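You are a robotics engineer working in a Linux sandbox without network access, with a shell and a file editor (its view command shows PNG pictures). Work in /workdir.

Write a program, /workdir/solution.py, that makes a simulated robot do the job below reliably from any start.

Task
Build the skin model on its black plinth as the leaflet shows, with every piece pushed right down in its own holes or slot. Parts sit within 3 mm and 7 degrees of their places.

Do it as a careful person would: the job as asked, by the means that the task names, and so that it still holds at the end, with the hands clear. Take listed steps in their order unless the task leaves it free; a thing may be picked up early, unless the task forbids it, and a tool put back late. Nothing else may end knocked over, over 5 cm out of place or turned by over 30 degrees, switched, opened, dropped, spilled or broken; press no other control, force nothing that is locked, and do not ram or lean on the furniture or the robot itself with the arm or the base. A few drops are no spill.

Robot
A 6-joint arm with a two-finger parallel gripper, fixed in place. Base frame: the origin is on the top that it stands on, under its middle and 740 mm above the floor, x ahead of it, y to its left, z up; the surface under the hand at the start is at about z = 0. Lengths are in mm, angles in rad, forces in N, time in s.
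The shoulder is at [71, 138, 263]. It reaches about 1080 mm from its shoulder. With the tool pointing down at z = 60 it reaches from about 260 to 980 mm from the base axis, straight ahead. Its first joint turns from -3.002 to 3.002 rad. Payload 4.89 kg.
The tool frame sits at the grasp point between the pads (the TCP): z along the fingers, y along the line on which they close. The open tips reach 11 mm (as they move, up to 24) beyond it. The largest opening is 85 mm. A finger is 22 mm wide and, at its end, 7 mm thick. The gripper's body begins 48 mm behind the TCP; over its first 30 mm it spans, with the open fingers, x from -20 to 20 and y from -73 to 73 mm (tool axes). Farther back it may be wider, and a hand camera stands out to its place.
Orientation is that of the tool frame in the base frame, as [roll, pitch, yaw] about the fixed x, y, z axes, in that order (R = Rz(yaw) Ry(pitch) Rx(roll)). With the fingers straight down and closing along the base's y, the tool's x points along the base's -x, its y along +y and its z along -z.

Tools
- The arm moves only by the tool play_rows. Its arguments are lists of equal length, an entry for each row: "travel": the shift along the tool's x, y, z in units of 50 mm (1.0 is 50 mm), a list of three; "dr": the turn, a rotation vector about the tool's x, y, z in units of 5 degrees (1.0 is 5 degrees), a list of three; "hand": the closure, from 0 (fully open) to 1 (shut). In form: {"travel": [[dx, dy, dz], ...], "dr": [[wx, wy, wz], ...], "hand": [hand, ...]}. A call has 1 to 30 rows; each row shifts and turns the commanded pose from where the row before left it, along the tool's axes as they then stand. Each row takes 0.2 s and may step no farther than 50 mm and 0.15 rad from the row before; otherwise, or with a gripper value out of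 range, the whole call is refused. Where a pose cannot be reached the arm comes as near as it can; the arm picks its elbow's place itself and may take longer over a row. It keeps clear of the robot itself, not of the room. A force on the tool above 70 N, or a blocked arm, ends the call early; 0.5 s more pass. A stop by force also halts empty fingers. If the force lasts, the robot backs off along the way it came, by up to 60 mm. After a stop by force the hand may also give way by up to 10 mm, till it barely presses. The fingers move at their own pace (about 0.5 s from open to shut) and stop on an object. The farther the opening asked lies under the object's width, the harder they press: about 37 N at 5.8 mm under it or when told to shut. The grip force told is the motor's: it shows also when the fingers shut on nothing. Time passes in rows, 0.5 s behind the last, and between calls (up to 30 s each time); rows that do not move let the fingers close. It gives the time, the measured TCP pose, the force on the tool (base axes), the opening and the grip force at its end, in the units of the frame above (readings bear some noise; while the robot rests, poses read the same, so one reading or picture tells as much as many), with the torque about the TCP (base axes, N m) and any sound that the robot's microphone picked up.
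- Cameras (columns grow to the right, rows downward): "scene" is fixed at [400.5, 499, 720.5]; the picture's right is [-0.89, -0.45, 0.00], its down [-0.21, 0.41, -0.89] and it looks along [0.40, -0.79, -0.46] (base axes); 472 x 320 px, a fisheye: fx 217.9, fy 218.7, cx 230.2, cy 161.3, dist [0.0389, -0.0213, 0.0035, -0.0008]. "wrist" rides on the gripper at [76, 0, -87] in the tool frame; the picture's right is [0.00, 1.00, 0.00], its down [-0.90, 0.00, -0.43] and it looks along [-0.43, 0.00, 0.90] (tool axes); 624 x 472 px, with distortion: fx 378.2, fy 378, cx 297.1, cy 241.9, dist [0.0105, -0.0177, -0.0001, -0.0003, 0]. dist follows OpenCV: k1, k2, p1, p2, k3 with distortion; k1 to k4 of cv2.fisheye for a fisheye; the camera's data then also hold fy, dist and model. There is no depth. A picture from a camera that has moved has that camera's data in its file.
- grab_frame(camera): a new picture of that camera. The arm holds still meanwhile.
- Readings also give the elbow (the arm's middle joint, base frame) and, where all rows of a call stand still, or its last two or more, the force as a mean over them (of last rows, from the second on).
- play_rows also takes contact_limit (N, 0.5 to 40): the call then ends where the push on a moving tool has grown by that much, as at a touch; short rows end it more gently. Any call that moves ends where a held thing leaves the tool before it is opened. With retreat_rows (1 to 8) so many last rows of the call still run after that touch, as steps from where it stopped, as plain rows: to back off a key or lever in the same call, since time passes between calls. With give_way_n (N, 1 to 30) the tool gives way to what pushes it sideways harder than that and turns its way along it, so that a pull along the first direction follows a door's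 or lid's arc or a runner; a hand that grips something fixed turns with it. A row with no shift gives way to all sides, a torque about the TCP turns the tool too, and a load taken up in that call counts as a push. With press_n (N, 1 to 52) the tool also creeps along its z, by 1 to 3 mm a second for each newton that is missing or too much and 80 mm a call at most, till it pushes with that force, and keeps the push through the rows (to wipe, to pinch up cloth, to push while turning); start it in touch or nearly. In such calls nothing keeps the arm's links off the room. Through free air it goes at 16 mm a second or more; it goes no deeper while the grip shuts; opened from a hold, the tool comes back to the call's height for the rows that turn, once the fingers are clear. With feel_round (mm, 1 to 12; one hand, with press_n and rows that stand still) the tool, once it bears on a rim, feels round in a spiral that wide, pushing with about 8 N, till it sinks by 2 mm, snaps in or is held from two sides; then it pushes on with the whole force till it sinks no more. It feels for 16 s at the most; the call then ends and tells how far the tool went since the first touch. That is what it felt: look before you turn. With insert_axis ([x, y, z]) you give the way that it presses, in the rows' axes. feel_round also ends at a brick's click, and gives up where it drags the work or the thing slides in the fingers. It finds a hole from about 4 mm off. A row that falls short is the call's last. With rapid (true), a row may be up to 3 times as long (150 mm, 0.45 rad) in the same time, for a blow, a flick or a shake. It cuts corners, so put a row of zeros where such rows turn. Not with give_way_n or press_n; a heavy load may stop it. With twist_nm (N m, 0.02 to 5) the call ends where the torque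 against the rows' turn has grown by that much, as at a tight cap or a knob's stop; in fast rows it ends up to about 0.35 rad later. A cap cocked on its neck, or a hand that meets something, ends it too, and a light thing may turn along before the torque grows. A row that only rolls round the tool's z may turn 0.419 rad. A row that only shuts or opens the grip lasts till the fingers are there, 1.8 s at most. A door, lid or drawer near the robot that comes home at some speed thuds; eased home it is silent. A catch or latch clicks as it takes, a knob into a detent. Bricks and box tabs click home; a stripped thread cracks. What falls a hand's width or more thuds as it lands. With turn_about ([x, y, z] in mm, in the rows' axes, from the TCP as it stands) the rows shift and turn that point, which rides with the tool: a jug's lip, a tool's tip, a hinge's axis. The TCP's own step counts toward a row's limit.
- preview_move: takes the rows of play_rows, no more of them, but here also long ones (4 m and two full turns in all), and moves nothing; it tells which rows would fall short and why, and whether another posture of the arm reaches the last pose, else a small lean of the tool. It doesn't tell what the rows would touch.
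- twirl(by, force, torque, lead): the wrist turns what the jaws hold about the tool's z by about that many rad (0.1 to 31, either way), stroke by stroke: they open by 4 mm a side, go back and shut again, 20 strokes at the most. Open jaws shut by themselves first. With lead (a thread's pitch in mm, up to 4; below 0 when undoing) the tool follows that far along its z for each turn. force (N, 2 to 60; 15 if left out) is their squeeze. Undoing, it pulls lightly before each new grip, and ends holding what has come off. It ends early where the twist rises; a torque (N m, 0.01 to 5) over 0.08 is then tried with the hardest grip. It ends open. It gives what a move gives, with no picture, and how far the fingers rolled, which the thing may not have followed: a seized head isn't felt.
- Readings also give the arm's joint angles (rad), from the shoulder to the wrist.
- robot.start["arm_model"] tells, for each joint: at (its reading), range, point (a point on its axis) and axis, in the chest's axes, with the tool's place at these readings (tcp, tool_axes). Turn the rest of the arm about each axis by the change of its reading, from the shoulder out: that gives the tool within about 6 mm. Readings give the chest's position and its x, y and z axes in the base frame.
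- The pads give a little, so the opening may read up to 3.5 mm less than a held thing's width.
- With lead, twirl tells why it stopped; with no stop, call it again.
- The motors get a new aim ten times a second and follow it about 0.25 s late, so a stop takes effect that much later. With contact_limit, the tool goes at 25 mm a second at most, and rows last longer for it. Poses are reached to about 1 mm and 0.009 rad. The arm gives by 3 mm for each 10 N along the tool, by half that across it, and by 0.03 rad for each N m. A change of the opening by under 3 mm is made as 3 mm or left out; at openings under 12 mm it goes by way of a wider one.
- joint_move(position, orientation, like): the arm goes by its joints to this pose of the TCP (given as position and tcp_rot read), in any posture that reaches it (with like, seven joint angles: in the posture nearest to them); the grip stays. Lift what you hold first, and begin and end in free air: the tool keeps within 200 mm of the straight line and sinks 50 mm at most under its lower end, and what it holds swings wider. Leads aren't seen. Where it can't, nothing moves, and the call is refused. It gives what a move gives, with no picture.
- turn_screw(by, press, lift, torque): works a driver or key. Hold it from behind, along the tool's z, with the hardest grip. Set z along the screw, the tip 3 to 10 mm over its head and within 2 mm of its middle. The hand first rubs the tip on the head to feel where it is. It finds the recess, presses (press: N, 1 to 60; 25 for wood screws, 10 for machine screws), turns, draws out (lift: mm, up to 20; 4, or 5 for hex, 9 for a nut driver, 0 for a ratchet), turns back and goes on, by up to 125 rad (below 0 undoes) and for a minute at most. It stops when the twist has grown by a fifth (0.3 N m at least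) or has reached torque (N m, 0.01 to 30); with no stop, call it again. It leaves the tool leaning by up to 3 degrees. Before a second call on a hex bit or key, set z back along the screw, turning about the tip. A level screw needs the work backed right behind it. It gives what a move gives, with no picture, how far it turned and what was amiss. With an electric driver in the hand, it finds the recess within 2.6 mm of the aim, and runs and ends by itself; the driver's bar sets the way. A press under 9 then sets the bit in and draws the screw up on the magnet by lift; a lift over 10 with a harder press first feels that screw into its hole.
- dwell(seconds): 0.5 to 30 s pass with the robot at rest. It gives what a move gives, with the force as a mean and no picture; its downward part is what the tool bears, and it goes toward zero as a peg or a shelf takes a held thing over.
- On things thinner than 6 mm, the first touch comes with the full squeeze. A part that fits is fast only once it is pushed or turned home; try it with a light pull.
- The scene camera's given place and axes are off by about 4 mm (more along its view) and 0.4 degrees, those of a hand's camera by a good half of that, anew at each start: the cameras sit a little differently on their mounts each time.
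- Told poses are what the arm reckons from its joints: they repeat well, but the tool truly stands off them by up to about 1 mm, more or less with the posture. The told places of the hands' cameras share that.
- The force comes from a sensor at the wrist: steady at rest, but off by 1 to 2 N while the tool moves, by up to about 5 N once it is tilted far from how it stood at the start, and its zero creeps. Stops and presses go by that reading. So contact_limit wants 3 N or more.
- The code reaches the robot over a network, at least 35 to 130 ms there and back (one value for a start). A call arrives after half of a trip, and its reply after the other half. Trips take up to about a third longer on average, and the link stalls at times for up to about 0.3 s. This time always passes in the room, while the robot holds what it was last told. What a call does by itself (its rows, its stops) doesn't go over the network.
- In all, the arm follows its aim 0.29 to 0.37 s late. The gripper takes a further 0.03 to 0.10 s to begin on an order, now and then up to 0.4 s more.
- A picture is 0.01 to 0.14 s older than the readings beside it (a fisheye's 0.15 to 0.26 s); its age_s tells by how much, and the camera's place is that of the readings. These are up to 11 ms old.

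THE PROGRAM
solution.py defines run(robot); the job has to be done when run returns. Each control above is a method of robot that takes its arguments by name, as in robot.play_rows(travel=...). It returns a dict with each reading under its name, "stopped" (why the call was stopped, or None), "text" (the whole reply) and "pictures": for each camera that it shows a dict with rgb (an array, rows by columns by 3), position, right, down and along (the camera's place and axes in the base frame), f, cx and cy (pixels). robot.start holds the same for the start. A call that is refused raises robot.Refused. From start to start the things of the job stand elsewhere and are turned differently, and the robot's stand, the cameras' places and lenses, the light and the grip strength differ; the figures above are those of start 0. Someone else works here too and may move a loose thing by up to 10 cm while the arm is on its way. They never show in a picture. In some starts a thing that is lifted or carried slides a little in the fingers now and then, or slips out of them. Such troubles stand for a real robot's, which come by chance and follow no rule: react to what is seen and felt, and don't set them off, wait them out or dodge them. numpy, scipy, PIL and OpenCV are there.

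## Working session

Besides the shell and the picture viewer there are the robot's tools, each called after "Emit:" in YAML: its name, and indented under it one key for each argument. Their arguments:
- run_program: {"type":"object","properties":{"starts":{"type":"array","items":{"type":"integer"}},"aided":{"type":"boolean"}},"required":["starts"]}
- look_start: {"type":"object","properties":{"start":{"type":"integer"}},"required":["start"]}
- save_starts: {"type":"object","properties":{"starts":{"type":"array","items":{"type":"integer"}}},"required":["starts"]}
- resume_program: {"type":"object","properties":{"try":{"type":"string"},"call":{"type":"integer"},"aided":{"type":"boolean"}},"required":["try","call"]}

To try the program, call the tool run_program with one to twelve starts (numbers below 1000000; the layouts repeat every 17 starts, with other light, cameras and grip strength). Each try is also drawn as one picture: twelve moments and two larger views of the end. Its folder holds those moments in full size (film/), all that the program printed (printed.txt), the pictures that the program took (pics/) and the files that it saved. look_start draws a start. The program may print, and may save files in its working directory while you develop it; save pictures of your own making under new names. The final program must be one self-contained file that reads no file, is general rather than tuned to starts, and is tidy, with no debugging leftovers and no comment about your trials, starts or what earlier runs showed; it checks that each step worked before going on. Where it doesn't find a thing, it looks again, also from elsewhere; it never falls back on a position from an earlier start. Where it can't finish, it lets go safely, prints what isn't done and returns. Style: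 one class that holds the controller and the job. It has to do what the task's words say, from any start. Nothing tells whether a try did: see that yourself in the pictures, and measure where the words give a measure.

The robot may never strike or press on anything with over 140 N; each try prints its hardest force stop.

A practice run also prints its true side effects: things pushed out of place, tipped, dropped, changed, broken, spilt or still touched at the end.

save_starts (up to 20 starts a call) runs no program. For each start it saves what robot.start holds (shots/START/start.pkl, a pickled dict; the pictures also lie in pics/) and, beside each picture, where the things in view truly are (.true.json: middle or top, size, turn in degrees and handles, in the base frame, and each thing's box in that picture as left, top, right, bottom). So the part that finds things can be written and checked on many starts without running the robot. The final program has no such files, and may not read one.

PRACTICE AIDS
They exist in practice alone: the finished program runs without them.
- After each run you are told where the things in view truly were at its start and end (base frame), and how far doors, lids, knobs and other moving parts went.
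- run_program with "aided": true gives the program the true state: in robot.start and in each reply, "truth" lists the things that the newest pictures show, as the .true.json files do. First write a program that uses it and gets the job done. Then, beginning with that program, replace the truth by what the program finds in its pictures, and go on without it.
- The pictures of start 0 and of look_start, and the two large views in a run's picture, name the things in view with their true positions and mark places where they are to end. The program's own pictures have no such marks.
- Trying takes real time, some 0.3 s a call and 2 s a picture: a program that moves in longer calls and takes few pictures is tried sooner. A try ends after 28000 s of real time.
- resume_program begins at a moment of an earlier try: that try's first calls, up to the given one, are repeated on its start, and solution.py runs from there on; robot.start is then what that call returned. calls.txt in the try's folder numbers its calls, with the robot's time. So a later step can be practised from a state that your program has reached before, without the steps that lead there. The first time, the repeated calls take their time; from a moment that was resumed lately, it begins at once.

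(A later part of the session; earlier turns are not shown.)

Emit:
run_program:
  starts: [1019,1021,1022,1023,1024,1025,1026,1028]

```text
start 1019: the program ran to its end; ended at 1006 s after 553 calls; force stops 0; side effects: none; picture: runs/028_start1019/film.png
truly, at the start (base frame, mm): skin model plinth middle [416.0, -421.0, 50.0], turned -174.0 degrees; fat layer middle [335.0, -712.0, 19.0], turned 92.0 degrees; dermis layer middle [418.0, -710.0, 24.0], turned 92.0 degrees; epidermis layer middle [501.0, -707.0, 11.0], turned 92.0 degrees; model artery middle [492.0, -90.0, 21.0], turned 90.0 degrees; model vein middle [413.0, 4.0, 6.0], turned -81.0 degrees; model sweat gland middle [487.0, -190.0, 23.0], turned -119.0 degrees; model mole middle [435.0, -153.0, 19.0], turned 90.0 degrees; model oil gland middle [392.0, 66.0, 8.0], turned 3.0 degrees; model nerve ending middle [516.0, 12.0, 20.0], turned 94.0 degrees; model hair middle [345.0, -200.0, 57.0], turned 90.0 degrees; model hair middle [345.0, -165.0, 57.0], turned 90.0 degrees; model hair middle [345.0, -130.0, 57.0], turned 90.0 degrees; epidermis name tab middle [388.0, -135.0, 22.0], turned 90.0 degrees; dermis name tab middle [388.0, -70.0, 22.0], turned 90.0 degrees; fat name tab middle [388.0, -200.0, 22.0], turned 90.0 degrees
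truly, at the end (base frame, mm): skin model plinth middle [416.0, -421.0, 50.0], turned -174.0 degrees; fat layer middle [419.0, -441.0, 33.0], turned -174.0 degrees; dermis layer middle [455.0, -437.0, 68.0], turned -174.0 degrees; epidermis layer middle [495.0, -432.0, 95.0], turned -174.0 degrees; model artery middle [344.0, -450.0, 51.0], turned 6.0 degrees; model vein middle [312.0, -453.0, 51.0], turned 6.0 degrees; model sweat gland middle [381.0, -433.0, 95.0], turned 141.0 degrees; model mole middle [496.0, -447.0, 103.0], turned 51.0 degrees; model oil gland middle [423.0, -428.0, 94.0], turned -144.0 degrees; model nerve ending middle [405.0, -454.0, 96.0], turned 145.0 degrees; model hair middle [520.0, -417.0, 101.0], turned 141.0 degrees; model hair middle [467.0, -423.0, 101.0], turned -23.0 degrees; model hair middle [493.0, -420.0, 101.0], turned -9.0 degrees; epidermis name tab middle [489.0, -368.0, 36.0], turned -174.0 degrees; dermis name tab middle [400.0, -378.0, 36.0], turned -174.0 degrees; fat name tab middle [322.0, -386.0, 36.0], turned 6.0 degrees
The skin model is built.

start 1021: the program ran to its end; ended at 1095 s after 591 calls; force stops 0; side effects: none; picture: runs/028_start1021/film.png
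truly, at the start (base frame, mm): skin model plinth middle [532.0, 10.0, 50.0], turned 127.0 degrees; fat layer middle [268.0, -128.0, 19.0], turned 41.0 degrees; dermis layer middle [322.0, -190.0, 24.0], turned 41.0 degrees; epidermis layer middle [377.0, -253.0, 11.0], turned 41.0 degrees; model artery middle [815.0, 190.0, 21.0], turned 45.0 degrees; model vein middle [853.0, 319.0, 15.0], turned 24.0 degrees; model sweat gland middle [774.0, 119.0, 23.0], turned -13.0 degrees; model mole middle [784.0, 158.0, 17.0], turned 92.0 degrees; model oil gland middle [660.0, 331.0, 8.0], turned -135.0 degrees; model nerve ending middle [747.0, 343.0, 24.0], turned -141.0 degrees; model hair middle [633.0, 216.0, 57.0], turned 45.0 degrees; model hair middle [658.0, 240.0, 57.0], turned 45.0 degrees; model hair middle [682.0, 265.0, 57.0], turned 45.0 degrees; epidermis name tab middle [709.0, 231.0, 22.0], turned 45.0 degrees; dermis name tab middle [755.0, 277.0, 22.0], turned 45.0 degrees; fat name tab middle [663.0, 185.0, 22.0], turned 45.0 degrees
truly, at the end (base frame, mm): skin model plinth middle [532.0, 10.0, 50.0], turned 127.0 degrees; fat layer middle [516.0, -2.0, 33.0], turned 127.0 degrees; dermis layer middle [538.0, -32.0, 68.0], turned 127.0 degrees; epidermis layer middle [562.0, -64.0, 95.0], turned 127.0 degrees; model artery middle [471.0, 58.0, 51.0], turned -53.0 degrees; model vein middle [451.0, 84.0, 51.0], turned 127.0 degrees; model sweat gland middle [505.0, 34.0, 95.0], turned -169.0 degrees; model mole middle [550.0, -73.0, 103.0], turned 53.0 degrees; model oil gland middle [530.0, 0.0, 94.0], turned -24.0 degrees; model nerve ending middle [498.0, 2.0, 96.0], turned 180.0 degrees; model hair middle [556.0, -35.0, 101.0], turned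 23.0 degrees; model hair middle [588.0, -79.0, 101.0], turned 51.0 degrees; model hair middle [572.0, -57.0, 101.0], turned -159.0 degrees; epidermis name tab middle [615.0, -26.0, 36.0], turned 127.0 degrees; dermis name tab middle [561.0, 46.0, 36.0], turned -53.0 degrees; fat name tab middle [513.0, 108.0, 36.0], turned -53.0 degrees
The skin model is built.

start 1022: the program ran to its end; ended at 958 s after 558 calls; force stops 0; side effects: none; picture: runs/028_start1022/film.png
truly, at the start (base frame, mm): skin model plinth middle [611.0, 13.0, 50.0], turned 82.0 degrees; fat layer middle [747.0, -271.0, 19.0], turned 135.0 degrees; dermis layer middle [806.0, -212.0, 24.0], turned 135.0 degrees; epidermis layer middle [865.0, -153.0, 11.0], turned 135.0 degrees; model artery middle [308.0, 344.0, 15.0], turned -65.0 degrees; model vein middle [433.0, 283.0, 21.0], turned 4.0 degrees; model sweat gland middle [460.0, 213.0, 23.0], turned 57.0 degrees; model mole middle [499.0, 193.0, 17.0], turned 38.0 degrees; model oil gland middle [196.0, 251.0, 18.0], turned 19.0 degrees; model nerve ending middle [268.0, 187.0, 24.0], turned -44.0 degrees; model hair middle [376.0, 96.0, 57.0], turned 133.0 degrees; model hair middle [352.0, 122.0, 57.0], turned 133.0 degrees; model hair middle [328.0, 147.0, 57.0], turned 133.0 degrees; epidermis name tab middle [363.0, 173.0, 22.0], turned 133.0 degrees; dermis name tab middle [319.0, 221.0, 22.0], turned 133.0 degrees; fat name tab middle [407.0, 125.0, 22.0], turned 133.0 degrees
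truly, at the end (base frame, mm): skin model plinth middle [611.0, 13.0, 50.0], turned 82.0 degrees; fat layer middle [592.0, 16.0, 33.0], turned 81.0 degrees; dermis layer middle [586.0, -22.0, 68.0], turned 82.0 degrees; epidermis layer middle [581.0, -62.0, 95.0], turned 82.0 degrees; model artery middle [604.0, 90.0, 51.0], turned -98.0 degrees; model vein middle [609.0, 122.0, 51.0], turned 81.0 degrees; model sweat gland middle [607.0, 48.0, 95.0], turned 3.0 degrees; model mole middle [566.0, -59.0, 103.0], turned 14.0 degrees; model oil gland middle [603.0, 6.0, 94.0], turned -170.0 degrees; model nerve ending middle [582.0, 30.0, 96.0], turned -142.0 degrees; model hair middle [593.0, -63.0, 101.0], turned -173.0 degrees; model hair middle [588.0, -90.0, 101.0], turned -142.0 degrees; model hair middle [596.0, -38.0, 101.0], turned 157.0 degrees; epidermis name tab middle [645.0, -70.0, 36.0], turned 82.0 degrees; dermis name tab middle [657.0, 18.0, 36.0], turned 82.0 degrees; fat name tab middle [669.0, 95.0, 36.0], turned 82.0 degrees
The skin model is built.

start 1023: the program ran to its end; ended at 1141 s after 602 calls; force stops 0; side effects: none; picture: runs/028_start1023/film.png
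truly, at the start (base frame, mm): skin model plinth middle [561.0, -4.0, 50.0], turned 132.0 degrees; fat layer middle [342.0, -121.0, 19.0], turned 46.0 degrees; dermis layer middle [402.0, -178.0, 24.0], turned 46.0 degrees; epidermis layer middle [502.0, -186.0, 11.0], turned 35.0 degrees; model artery middle [805.0, 325.0, 6.0], turned -166.0 degrees; model vein middle [883.0, 287.0, 15.0], turned -119.0 degrees; model sweat gland middle [820.0, 103.0, 23.0], turned -32.0 degrees; model oil gland middle [822.0, 183.0, 24.0], turned 147.0 degrees; model nerve ending middle [921.0, 229.0, 20.0], turned -170.0 degrees; model hair middle [662.0, 184.0, 57.0], turned 44.0 degrees; model hair middle [687.0, 208.0, 57.0], turned 44.0 degrees; model hair middle [712.0, 233.0, 57.0], turned 44.0 degrees; epidermis name tab middle [739.0, 198.0, 22.0], turned 44.0 degrees; dermis name tab middle [785.0, 243.0, 22.0], turned 44.0 degrees; fat name tab middle [692.0, 153.0, 22.0], turned 44.0 degrees; skin model leaflet middle [390.0, 218.0, 133.0], turned 51.0 degrees
truly, at the end (base frame, mm): skin model plinth middle [557.0, -5.0, 50.0], turned 133.0 degrees; fat layer middle [542.0, -19.0, 33.0], turned 134.0 degrees; dermis layer middle [569.0, -45.0, 68.0], turned 133.0 degrees; epidermis layer middle [596.0, -75.0, 95.0], turned 133.0 degrees; model artery middle [490.0, 35.0, 51.0], turned 134.0 degrees; model vein middle [467.0, 59.0, 51.0], turned 134.0 degrees; model sweat gland middle [528.0, 16.0, 95.0], turned 57.0 degrees; model mole middle [585.0, -85.0, 103.0], turned -48.0 degrees; model oil gland middle [557.0, -15.0, 94.0], turned -94.0 degrees; model nerve ending middle [525.0, -16.0, 96.0], turned -81.0 degrees; model hair middle [587.0, -46.0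, 101.0], turned 88.0 degrees; model hair middle [623.0, -86.0, 101.0], turned -2.0 degrees; model hair middle [605.0, -66.0, 101.0], turned -106.0 degrees; epidermis name tab middle [644.0, -31.0, 36.0], turned 134.0 degrees; dermis name tab middle [582.0, 34.0, 36.0], turned 133.0 degrees; fat name tab middle [528.0, 92.0, 36.0], turned -47.0 degrees
The skin model is built.

start 1024: the program ran to its end; ended at 1052 s after 549 calls; force stops 0; side effects: none; picture: runs/028_start1024/film.png
truly, at the start (base frame, mm): skin model plinth middle [560.0, -40.0, 50.0], turned 122.0 degrees; fat layer middle [293.0, -188.0, 19.0], turned 48.0 degrees; dermis layer middle [355.0, -244.0, 24.0], turned 48.0 degrees; epidermis layer middle [417.0, -299.0, 11.0], turned 48.0 degrees; model sweat gland middle [814.0, 108.0, 12.0], turned 39.0 degrees; model mole middle [776.0, 82.0, 17.0], turned -176.0 degrees; model hair middle [668.0, 180.0, 57.0], turned 45.0 degrees; model hair middle [693.0, 205.0, 57.0], turned 45.0 degrees; model hair middle [718.0, 230.0, 57.0], turned 45.0 degrees; epidermis name tab middle [745.0, 196.0, 22.0], turned 45.0 degrees; dermis name tab middle [791.0, 242.0, 22.0], turned 45.0 degrees; fat name tab middle [699.0, 150.0, 22.0], turned 45.0 degrees; skin model leaflet middle [427.0, 246.0, 133.0], turned 44.0 degrees
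truly, at the end (base frame, mm): skin model plinth middle [559.0, -40.0, 50.0], turned 121.0 degrees; fat layer middle [541.0, -50.0, 33.0], turned 122.0 degrees; dermis layer middle [562.0, -82.0, 68.0], turned 122.0 degrees; epidermis layer middle [583.0, -116.0, 95.0], turned 121.0 degrees; model artery middle [501.0, 14.0, 51.0], turned 122.0 degrees; model vein middle [483.0, 41.0, 51.0], turned -58.0 degrees; model sweat gland middle [535.0, -13.0, 95.0], turned -118.0 degrees; model mole middle [570.0, -123.0, 103.0], turned 5.0 degrees; model oil gland middle [556.0, -49.0, 94.0], turned -23.0 degrees; model nerve ending middle [525.0, -44.0, 96.0], turned 37.0 degrees; model hair middle [579.0, -86.0, 101.0], turned -88.0 degrees; model hair middle [593.0, -109.0, 101.0], turned -29.0 degrees; model hair middle [607.0, -133.0, 101.0], turned 2.0 degrees; epidermis name tab middle [638.0, -82.0, 36.0], turned 121.0 degrees; dermis name tab middle [591.0, -6.0, 36.0], turned 121.0 degrees; fat name tab middle [550.0, 61.0, 36.0], turned -59.0 degrees
The skin model is built.

start 1025: the program ran to its end; ended at 930 s after 513 calls; force stops 0; side effects: none; picture: runs/028_start1025/film.png
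truly, at the start (base frame, mm): skin model plinth middle [407.0, -438.0, 50.0], turned -170.0 degrees; fat layer middle [333.0, -723.0, 19.0], turned 91.0 degrees; dermis layer middle [416.0, -721.0, 24.0], turned 91.0 degrees; epidermis layer middle [499.0, -719.0, 11.0], turned 91.0 degrees; model artery middle [474.0, -104.0, 21.0], turned -12.0 degrees; model vein middle [442.0, 26.0, 15.0], turned 70.0 degrees; model sweat gland middle [518.0, -209.0, 23.0], turned 139.0 degrees; model parts tray middle [420.0, -130.0, 18.0], turned 90.0 degrees
truly, at the end (base frame, mm): skin model plinth middle [407.0, -438.0, 50.0], turned -170.0 degrees; fat layer middle [411.0, -458.0, 33.0], turned -170.0 degrees; dermis layer middle [447.0, -451.0, 68.0], turned -170.0 degrees; epidermis layer middle [487.0, -444.0, 95.0], turned -170.0 degrees; model artery middle [337.0, -472.0, 51.0], turned -170.0 degrees; model vein middle [304.0, -478.0, 51.0], turned 10.0 degrees; model sweat gland middle [374.0, -451.0, 95.0], turned 44.0 degrees; model mole middle [488.0, -459.0, 103.0], turned -113.0 degrees; model oil gland middle [415.0, -444.0, 94.0], turned -169.0 degrees; model nerve ending middle [398.0, -472.0, 96.0], turned 100.0 degrees; model hair middle [511.0, -427.0, 101.0], turned 100.0 degrees; model hair middle [485.0, -432.0, 101.0], turned -51.0 degrees; model hair middle [458.0, -436.0, 101.0], turned -20.0 degrees; epidermis name tab middle [477.0, -380.0, 36.0], turned -170.0 degrees; dermis name tab middle [388.0, -396.0, 36.0], turned -170.0 degrees; fat name tab middle [310.0, -409.0, 36.0], turned 10.0 degrees
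The skin model is built.

start 1026: the program ran to its end; ended at 1136 s after 593 calls; force stops 0; side effects: none; picture: runs/028_start1026/film.png
truly, at the start (base frame, mm): skin model plinth middle [567.0, 5.0, 50.0], turned 166.0 degrees; fat layer middle [305.0, -171.0, 19.0], turned 43.0 degrees; dermis layer middle [362.0, -232.0, 24.0], turned 43.0 degrees; epidermis layer middle [402.0, -314.0, 11.0], turned -138.0 degrees; model artery middle [761.0, 292.0, 19.0], turned -138.0 degrees; model vein middle [896.0, 181.0, 19.0], turned -150.0 degrees; model sweat gland middle [779.0, 98.0, 23.0], turned 14.0 degrees; model mole middle [691.0, 133.0, 16.0], turned -59.0 degrees; model oil gland middle [687.0, 326.0, 8.0], turned -143.0 degrees; model nerve ending middle [877.0, 275.0, 20.0], turned -23.0 degrees; model hair middle [658.0, 188.0, 57.0], turned 42.0 degrees; model hair middle [683.0, 211.0, 57.0], turned 42.0 degrees; model hair middle [709.0, 235.0, 57.0], turned 42.0 degrees; epidermis name tab middle [735.0, 200.0, 22.0], turned 42.0 degrees; dermis name tab middle [783.0, 244.0, 22.0], turned 42.0 degrees; fat name tab middle [686.0, 156.0, 22.0], turned 42.0 degrees
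truly, at the end (base frame, mm): skin model plinth middle [568.0, 5.0, 50.0], turned 166.0 degrees; fat layer middle [562.0, -15.0, 33.0], turned 166.0 degrees; dermis layer middle [600.0, -23.0, 68.0], turned 166.0 degrees; epidermis layer middle [639.0, -33.0, 95.0], turned 166.0 degrees; model artery middle [489.0, 3.0, 51.0], turned -14.0 degrees; model vein middle [457.0, 11.0, 51.0], turned -14.0 degrees; model sweat gland middle [532.0, 6.0, 95.0], turned 106.0 degrees; model mole middle [634.0, -47.0, 103.0], turned -100.0 degrees; model oil gland middle [573.0, -4.0, 94.0], turned -136.0 degrees; model nerve ending middle [547.0, -22.0, 96.0], turned -115.0 degrees; model hair middle [668.0, -28.0, 101.0], turned 31.0 degrees; model hair middle [642.0, -21.0, 101.0], turned -29.0 degrees; model hair middle [616.0, -14.0, 101.0], turned -89.0 degrees; epidermis name tab middle [654.0, 30.0, 36.0], turned 166.0 degrees; dermis name tab middle [567.0, 51.0, 36.0], turned -15.0 degrees; fat name tab middle [491.0, 70.0, 36.0], turned -14.0 degrees
The skin model is built.

start 1028: the program ran to its end; ended at 1065 s after 548 calls; force stops 0; side effects: none; picture: runs/028_start1028/film.png
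truly, at the start (base frame, mm): skin model plinth middle [531.0, 72.0, 50.0], turned -54.0 degrees; fat layer middle [240.0, -89.0, 19.0], turned 47.0 degrees; dermis layer middle [300.0, -145.0, 24.0], turned 47.0 degrees; epidermis layer middle [361.0, -202.0, 11.0], turned 47.0 degrees; model artery middle [875.0, 304.0, 15.0], turned -13.0 degrees; model vein middle [725.0, 373.0, 17.0], turned 142.0 degrees; model oil gland middle [724.0, 294.0, 20.0], turned 132.0 degrees; model nerve ending middle [675.0, 337.0, 24.0], turned 58.0 degrees; model hair middle [597.0, 251.0, 57.0], turned 45.0 degrees; model hair middle [622.0, 276.0, 57.0], turned 45.0 degrees; model hair middle [647.0, 301.0, 57.0], turned 45.0 degrees; epidermis name tab middle [674.0, 267.0, 22.0], turned 45.0 degrees; dermis name tab middle [718.0, 314.0, 22.0], turned 45.0 degrees; fat name tab middle [628.0, 221.0, 22.0], turned 45.0 degrees; skin model leaflet middle [373.0, 342.0, 133.0], turned 55.0 degrees; model parts tray middle [700.0, 247.0, 18.0], turned 45.0 degrees
truly, at the end (base frame, mm): skin model plinth middle [532.0, 74.0, 50.0], turned -55.0 degrees; fat layer middle [547.0, 85.0, 33.0], turned -55.0 degrees; dermis layer middle [526.0, 116.0, 68.0], turned -55.0 degrees; epidermis layer middle [503.0, 148.0, 95.0], turned -55.0 degrees; model artery middle [590.0, 24.0, 51.0], turned 124.0 degrees; model vein middle [609.0, -3.0, 51.0], turned -55.0 degrees; model sweat gland middle [558.0, 50.0, 95.0], turned -104.0 degrees; model mole middle [516.0, 156.0, 103.0], turned 124.0 degrees; model oil gland middle [534.0, 84.0, 94.0], turned 60.0 degrees; model nerve ending middle [566.0, 80.0, 96.0], turned -117.0 degrees; model hair middle [477.0, 164.0, 101.0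], turned 49.0 degrees; model hair middle [493.0, 142.0, 101.0], turned -70.0 degrees; model hair middle [508.0, 120.0, 101.0], turned 20.0 degrees; epidermis name tab middle [450.0, 112.0, 36.0], turned -55.0 degrees; dermis name tab middle [502.0, 38.0, 36.0], turned 125.0 degrees; fat name tab middle [546.0, -26.0, 36.0], turned 125.0 degrees
The skin model is built.
```

```bash
cd /workdir; for d in runs/028_*; do echo == $d; grep -E "PRINT Tr|False|feel_round|TEXT|blocked" $d/dev.txt | sed -E 's/ +/ /g; s/rows .*feel_round.: 4./feel/; s/row 5: it sank and bears again, or is h//' | cut -c1-110; done; ls runs/028_start1019
```

```text
== runs/028_start1019
[65] feel z 55.9 F [-0.3, -0.4, -0.3] gap 56.0 | [ 0. 0. -78.7]
[125] PRINT Trouble: the fingers missed the epidermis layer.
[163] PRINT Trouble: the artery does not lie as it seemed to.
[189] feel z 77.0 F [1.0, -0.2, 1.0] gap 54.0 |  [-1.3 0.6 -7. ]
[319] feel z 115.4 F [0.6, -0.3, 0.1] gap 16.4 |  [ 0.7 -0.4 -12.2]
[353] feel z 117.2 F [1.3, 0.0, 0.7] gap 16.4 |  [-2.4 -1.6 0.2]
[474] feel z 60.8 F [1.2, -0.2, -0.4] gap 46.0 |  [ -0.4 0.6 -10.9]
== runs/028_start1021
[172] feel z 71.9 F [0.4, -0.1, 0.3] gap 53.9 |  [ 0.4 0.6 -11.5]
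== runs/028_start1022
[172] feel z 71.0 F [-0.6, 0.1, -0.3] gap 54.0 |  [ 0.3 -0.5 -10.6]
[205] feel z 71.3 F [-0.5, 1.3, 0.3] gap 54.0 |  [ -0.2 0. -10.8]
[303] feel z 118.4 F [-0.5, 0.7, 2.9] gap 16.8 |  [ -0.5 -0.4 -11.3]
[333] feel z 116.9 F [3.8, 0.5, -0.7] gap 16.4 |  [-4.4 1.5 0.2]
[456] feel z 55.0 F [1.4, 1.2, 1.3] gap 46.0 |  [ 2.6 -0.5 -11.9]
[491] feel z 58.6 F [-0.1, 1.3, 0.5] gap 46.0 |  [ -0.3 0.1 -10.4]
[524] feel z 58.6 F [0.1, 1.4, 0.7] gap 46.0 |  [ 0. -0.3 -10.3]
== runs/028_start1023
[207] feel z 75.3 F [10.9, 0.8, 8.7] gap 54.1 | [ -4.1 -1.1 -11.3]
[362] feel z 116.9 F [0.7, -0.3, 1.1] gap 16.3 |  [ -2.4 1.1 -10.6]
[505] feel z 57.1 F [-0.1, -0.3, 1.3] gap 45.9 |  [ -0.7 0.2 -10. ]
[535] feel z 58.1 F [-3.6, 5.5, 9.0] gap 45.9 | [-2.3 0.2 -9.9]
== runs/028_start1024
[153] feel z 72.4 F [1.6, 0.5, 0.8] gap 54.1 |  [ -1. 1.9 -10.8]
[223] feel z 74.6 F [-1.9, -1.3, 2.8] gap 54.1 |  [ 0.9 -2. -12. ]
[312] feel z 114.8 F [-0.5, 0.8, 2.4] gap 16.7 |  [ -0.1 -0.4 -11.3]
[343] feel z 114.1 F [-1.6, -4.3, 4.3] gap 16.3 |  [ 1.1 0.6 -12.5]
== runs/028_start1025
[129] feel z 112.8 F [-1.5, -0.7, 0.6] gap 56.0 |  [-1. 0.3 -9.6]
[188] feel z 74.8 F [-0.8, 0.9, 1.2] gap 54.1 |  [ -1.3 -0.6 -11.3]
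[267] PRINT Trouble: the nerve ending does not lie as it seemed to.
== runs/028_start1026
[185] feel z 75.1 F [1.2, -0.4, 0.1] gap 54.0 |  [-1.5 -1.3 -9.1]
[285] search oil gland False best 0.75 
[303] feel z 115.8 F [-10.5, -3.6, 7.4] gap 16.4 | [ 1.9 0.7 -11.8]
[319] PRINT Trouble: the nerve ending does not lie as it seemed to.
[343] feel z 113.2 F [0.1, 0.6, 1.6] gap 16.8 |  [ -0.7 -1.9 -11.1]
[352] search nerve ending False best 0.70 
[373] feel z 116.5 F [0.8, 0.1, 2.1] gap 16.4 |  [ -1.7 0.1 -12.3]
== runs/028_start1028
[62] PRINT Trouble: the fat layer slipped out of the fingers.
[90] feel z 59.0 F [-0.2, -0.1, -1.2] gap 56.2 | [ 1.5 1.1 -78.5]
[120] feel z 86.5 F [0.4, -0.3, -2.4] gap 56.2 |  [ -1.4 0.5 -49.6]
[186] feel z 70.1 F [2.8, -3.5, 7.7] gap 53.8 | [ -3.3 0.2 -11.1]
[464] feel z 56.9 F [0.1, 0.2, 1.3] gap 46.0 |  [ -0.1 0.4 -10.3]
calls.txt
calls00.pkl
calls01.pkl
calls02.pkl
calls03.pkl
calls04.pkl
dev.txt
film
film.png
pics
printed.txt
solution.py
state.pkl
states.pkl
```

```bash
cd /workdir && ls && wc -l skin.py solution.py && awk 'length>120' skin.py | head; cat mkdev.sh; cat hookdrop.py
```

```text
__pycache__
c1.py
cal3.npy
cases.pkl
cmp.py
dev.py
ed.py
explore.py
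h1.py
holds.pkl
hook.py
hookdrop.py
hookstock.py
lay.py
lg.sh
m1.py
m2.py
m3.py
m4.py
m5.py
m6.py
mk.py
mkdev.sh
mkhook.py
mkres.py
mont.py
o36.txt
o36_after.txt
o36_before.txt
o36_new.txt
o45a.txt
o45b.txt
o46a.txt
o50.txt
off.py
ov.sh
p20.py
p21.py
p22.py
p23.py
p24.py
p25.py
p26.py
p27.py
p28.py
p29.py
p30.py
p31.py
p32.py
p33.py
p34.py
p35.py
p36.py
p37.py
pics
runs
shots
skin.py
sol_013.py
solution.py
src
src_019
src_024
src_025
start0
t1.py
t10.py
t11.py
t12.py
t13.py
t14.py
t15.py
t16.py
t17.py
t18.py
t19.py
t2.py
t20.py
t21.py
t22.py
t23.py
t24.py
t25.py
t26.py
t27.py
t28.py
t29.py
t3.py
t30.py
t31.py
t32.py
t33.py
t34.py
t35.py
t36.py
t37.py
t38.py
t39.py
t4.py
t40.py
t41.py
t42.py
t43.py
t44.py
t45.py
t46.py
t47.py
t48.py
t49.py
t5.py
t50.py
t51.py
t52.py
t53.py
t54.py
t55.py
t56.py
t57.py
t58.py
t59.py
t6.py
t60.py
t61.py
t62.py
t63.py
t64.py
t65.py
t66.py
t67.py
t68.py
t69.py
t7.py
t70.py
t71.py
t72.py
t73.py
t74.py
t75.py
t8.py
t9.py
trailer.py
v
vis0.py
  1766 skin.py
  1849 solution.py
  3615 total
cd /workdir; cat src/[a-z]_*.py > skin.py; cat skin.py trailer.py > solution.py; python3 -c "import solution" ; wc -l skin.py
rng=np.random.default_rng(int(abs(b.tool[0,3])*10)); todo=[n for n in SEATS if rng.random()<(PL if n in LAYERS else PS)]; _log('DROPS',todo)
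rec=b.robot; arm=[False]; lu=_B.line_up
class P:
    Refused=rec.Refused
    def grab_frame(s,**k): return rec.grab_frame(**k)
    def play_rows(s,**k):
        n=len(k['hand'])
        if arm[0] and b.held and n>8:
            arm[0]=False; i=int(rng.integers(3,n-1)); h=max(0,1-(b.held.gap+14)/85); todo.remove(b.held.name)
            rec.play_rows(travel=k['travel'][:i+2],dr=k['dr'][:i+2],hand=k['hand'][:i]+[h]*2)
            rec.play_rows(travel=[[0,0,0]]*2,dr=[[0,0,0]]*2,hand=[h]*2)
            out=dict(rec.play_rows(travel=[[0,0,0]]*2,dr=[[0,0,0]]*2,hand=[1]*2)); out['stopped']='injected'; _log('INJECT',b.held.name,i,n,out['position']); return out
        return rec.play_rows(**k)
b.robot=P()
def line_up(d):
    arm[0]=b.held.name in todo
    try: return lu(b,d)
    finally: arm[0]=False
b.line_up=line_up
def assemble():
    for name in SEATS:
        try:
            for _ in range(10):
                if name not in b.built and not b.held and name not in bad: b.attempt(b.advance,name)
        except LookupError as e: _log('LOOKUP',e)
        if name not in b.built:
            _log('FAILED',name); bad.append(name)
            if name in LAYERS or b.held: raise RuntimeError('stop')
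bad=[]; b.assemble=assemble
b.build()
```

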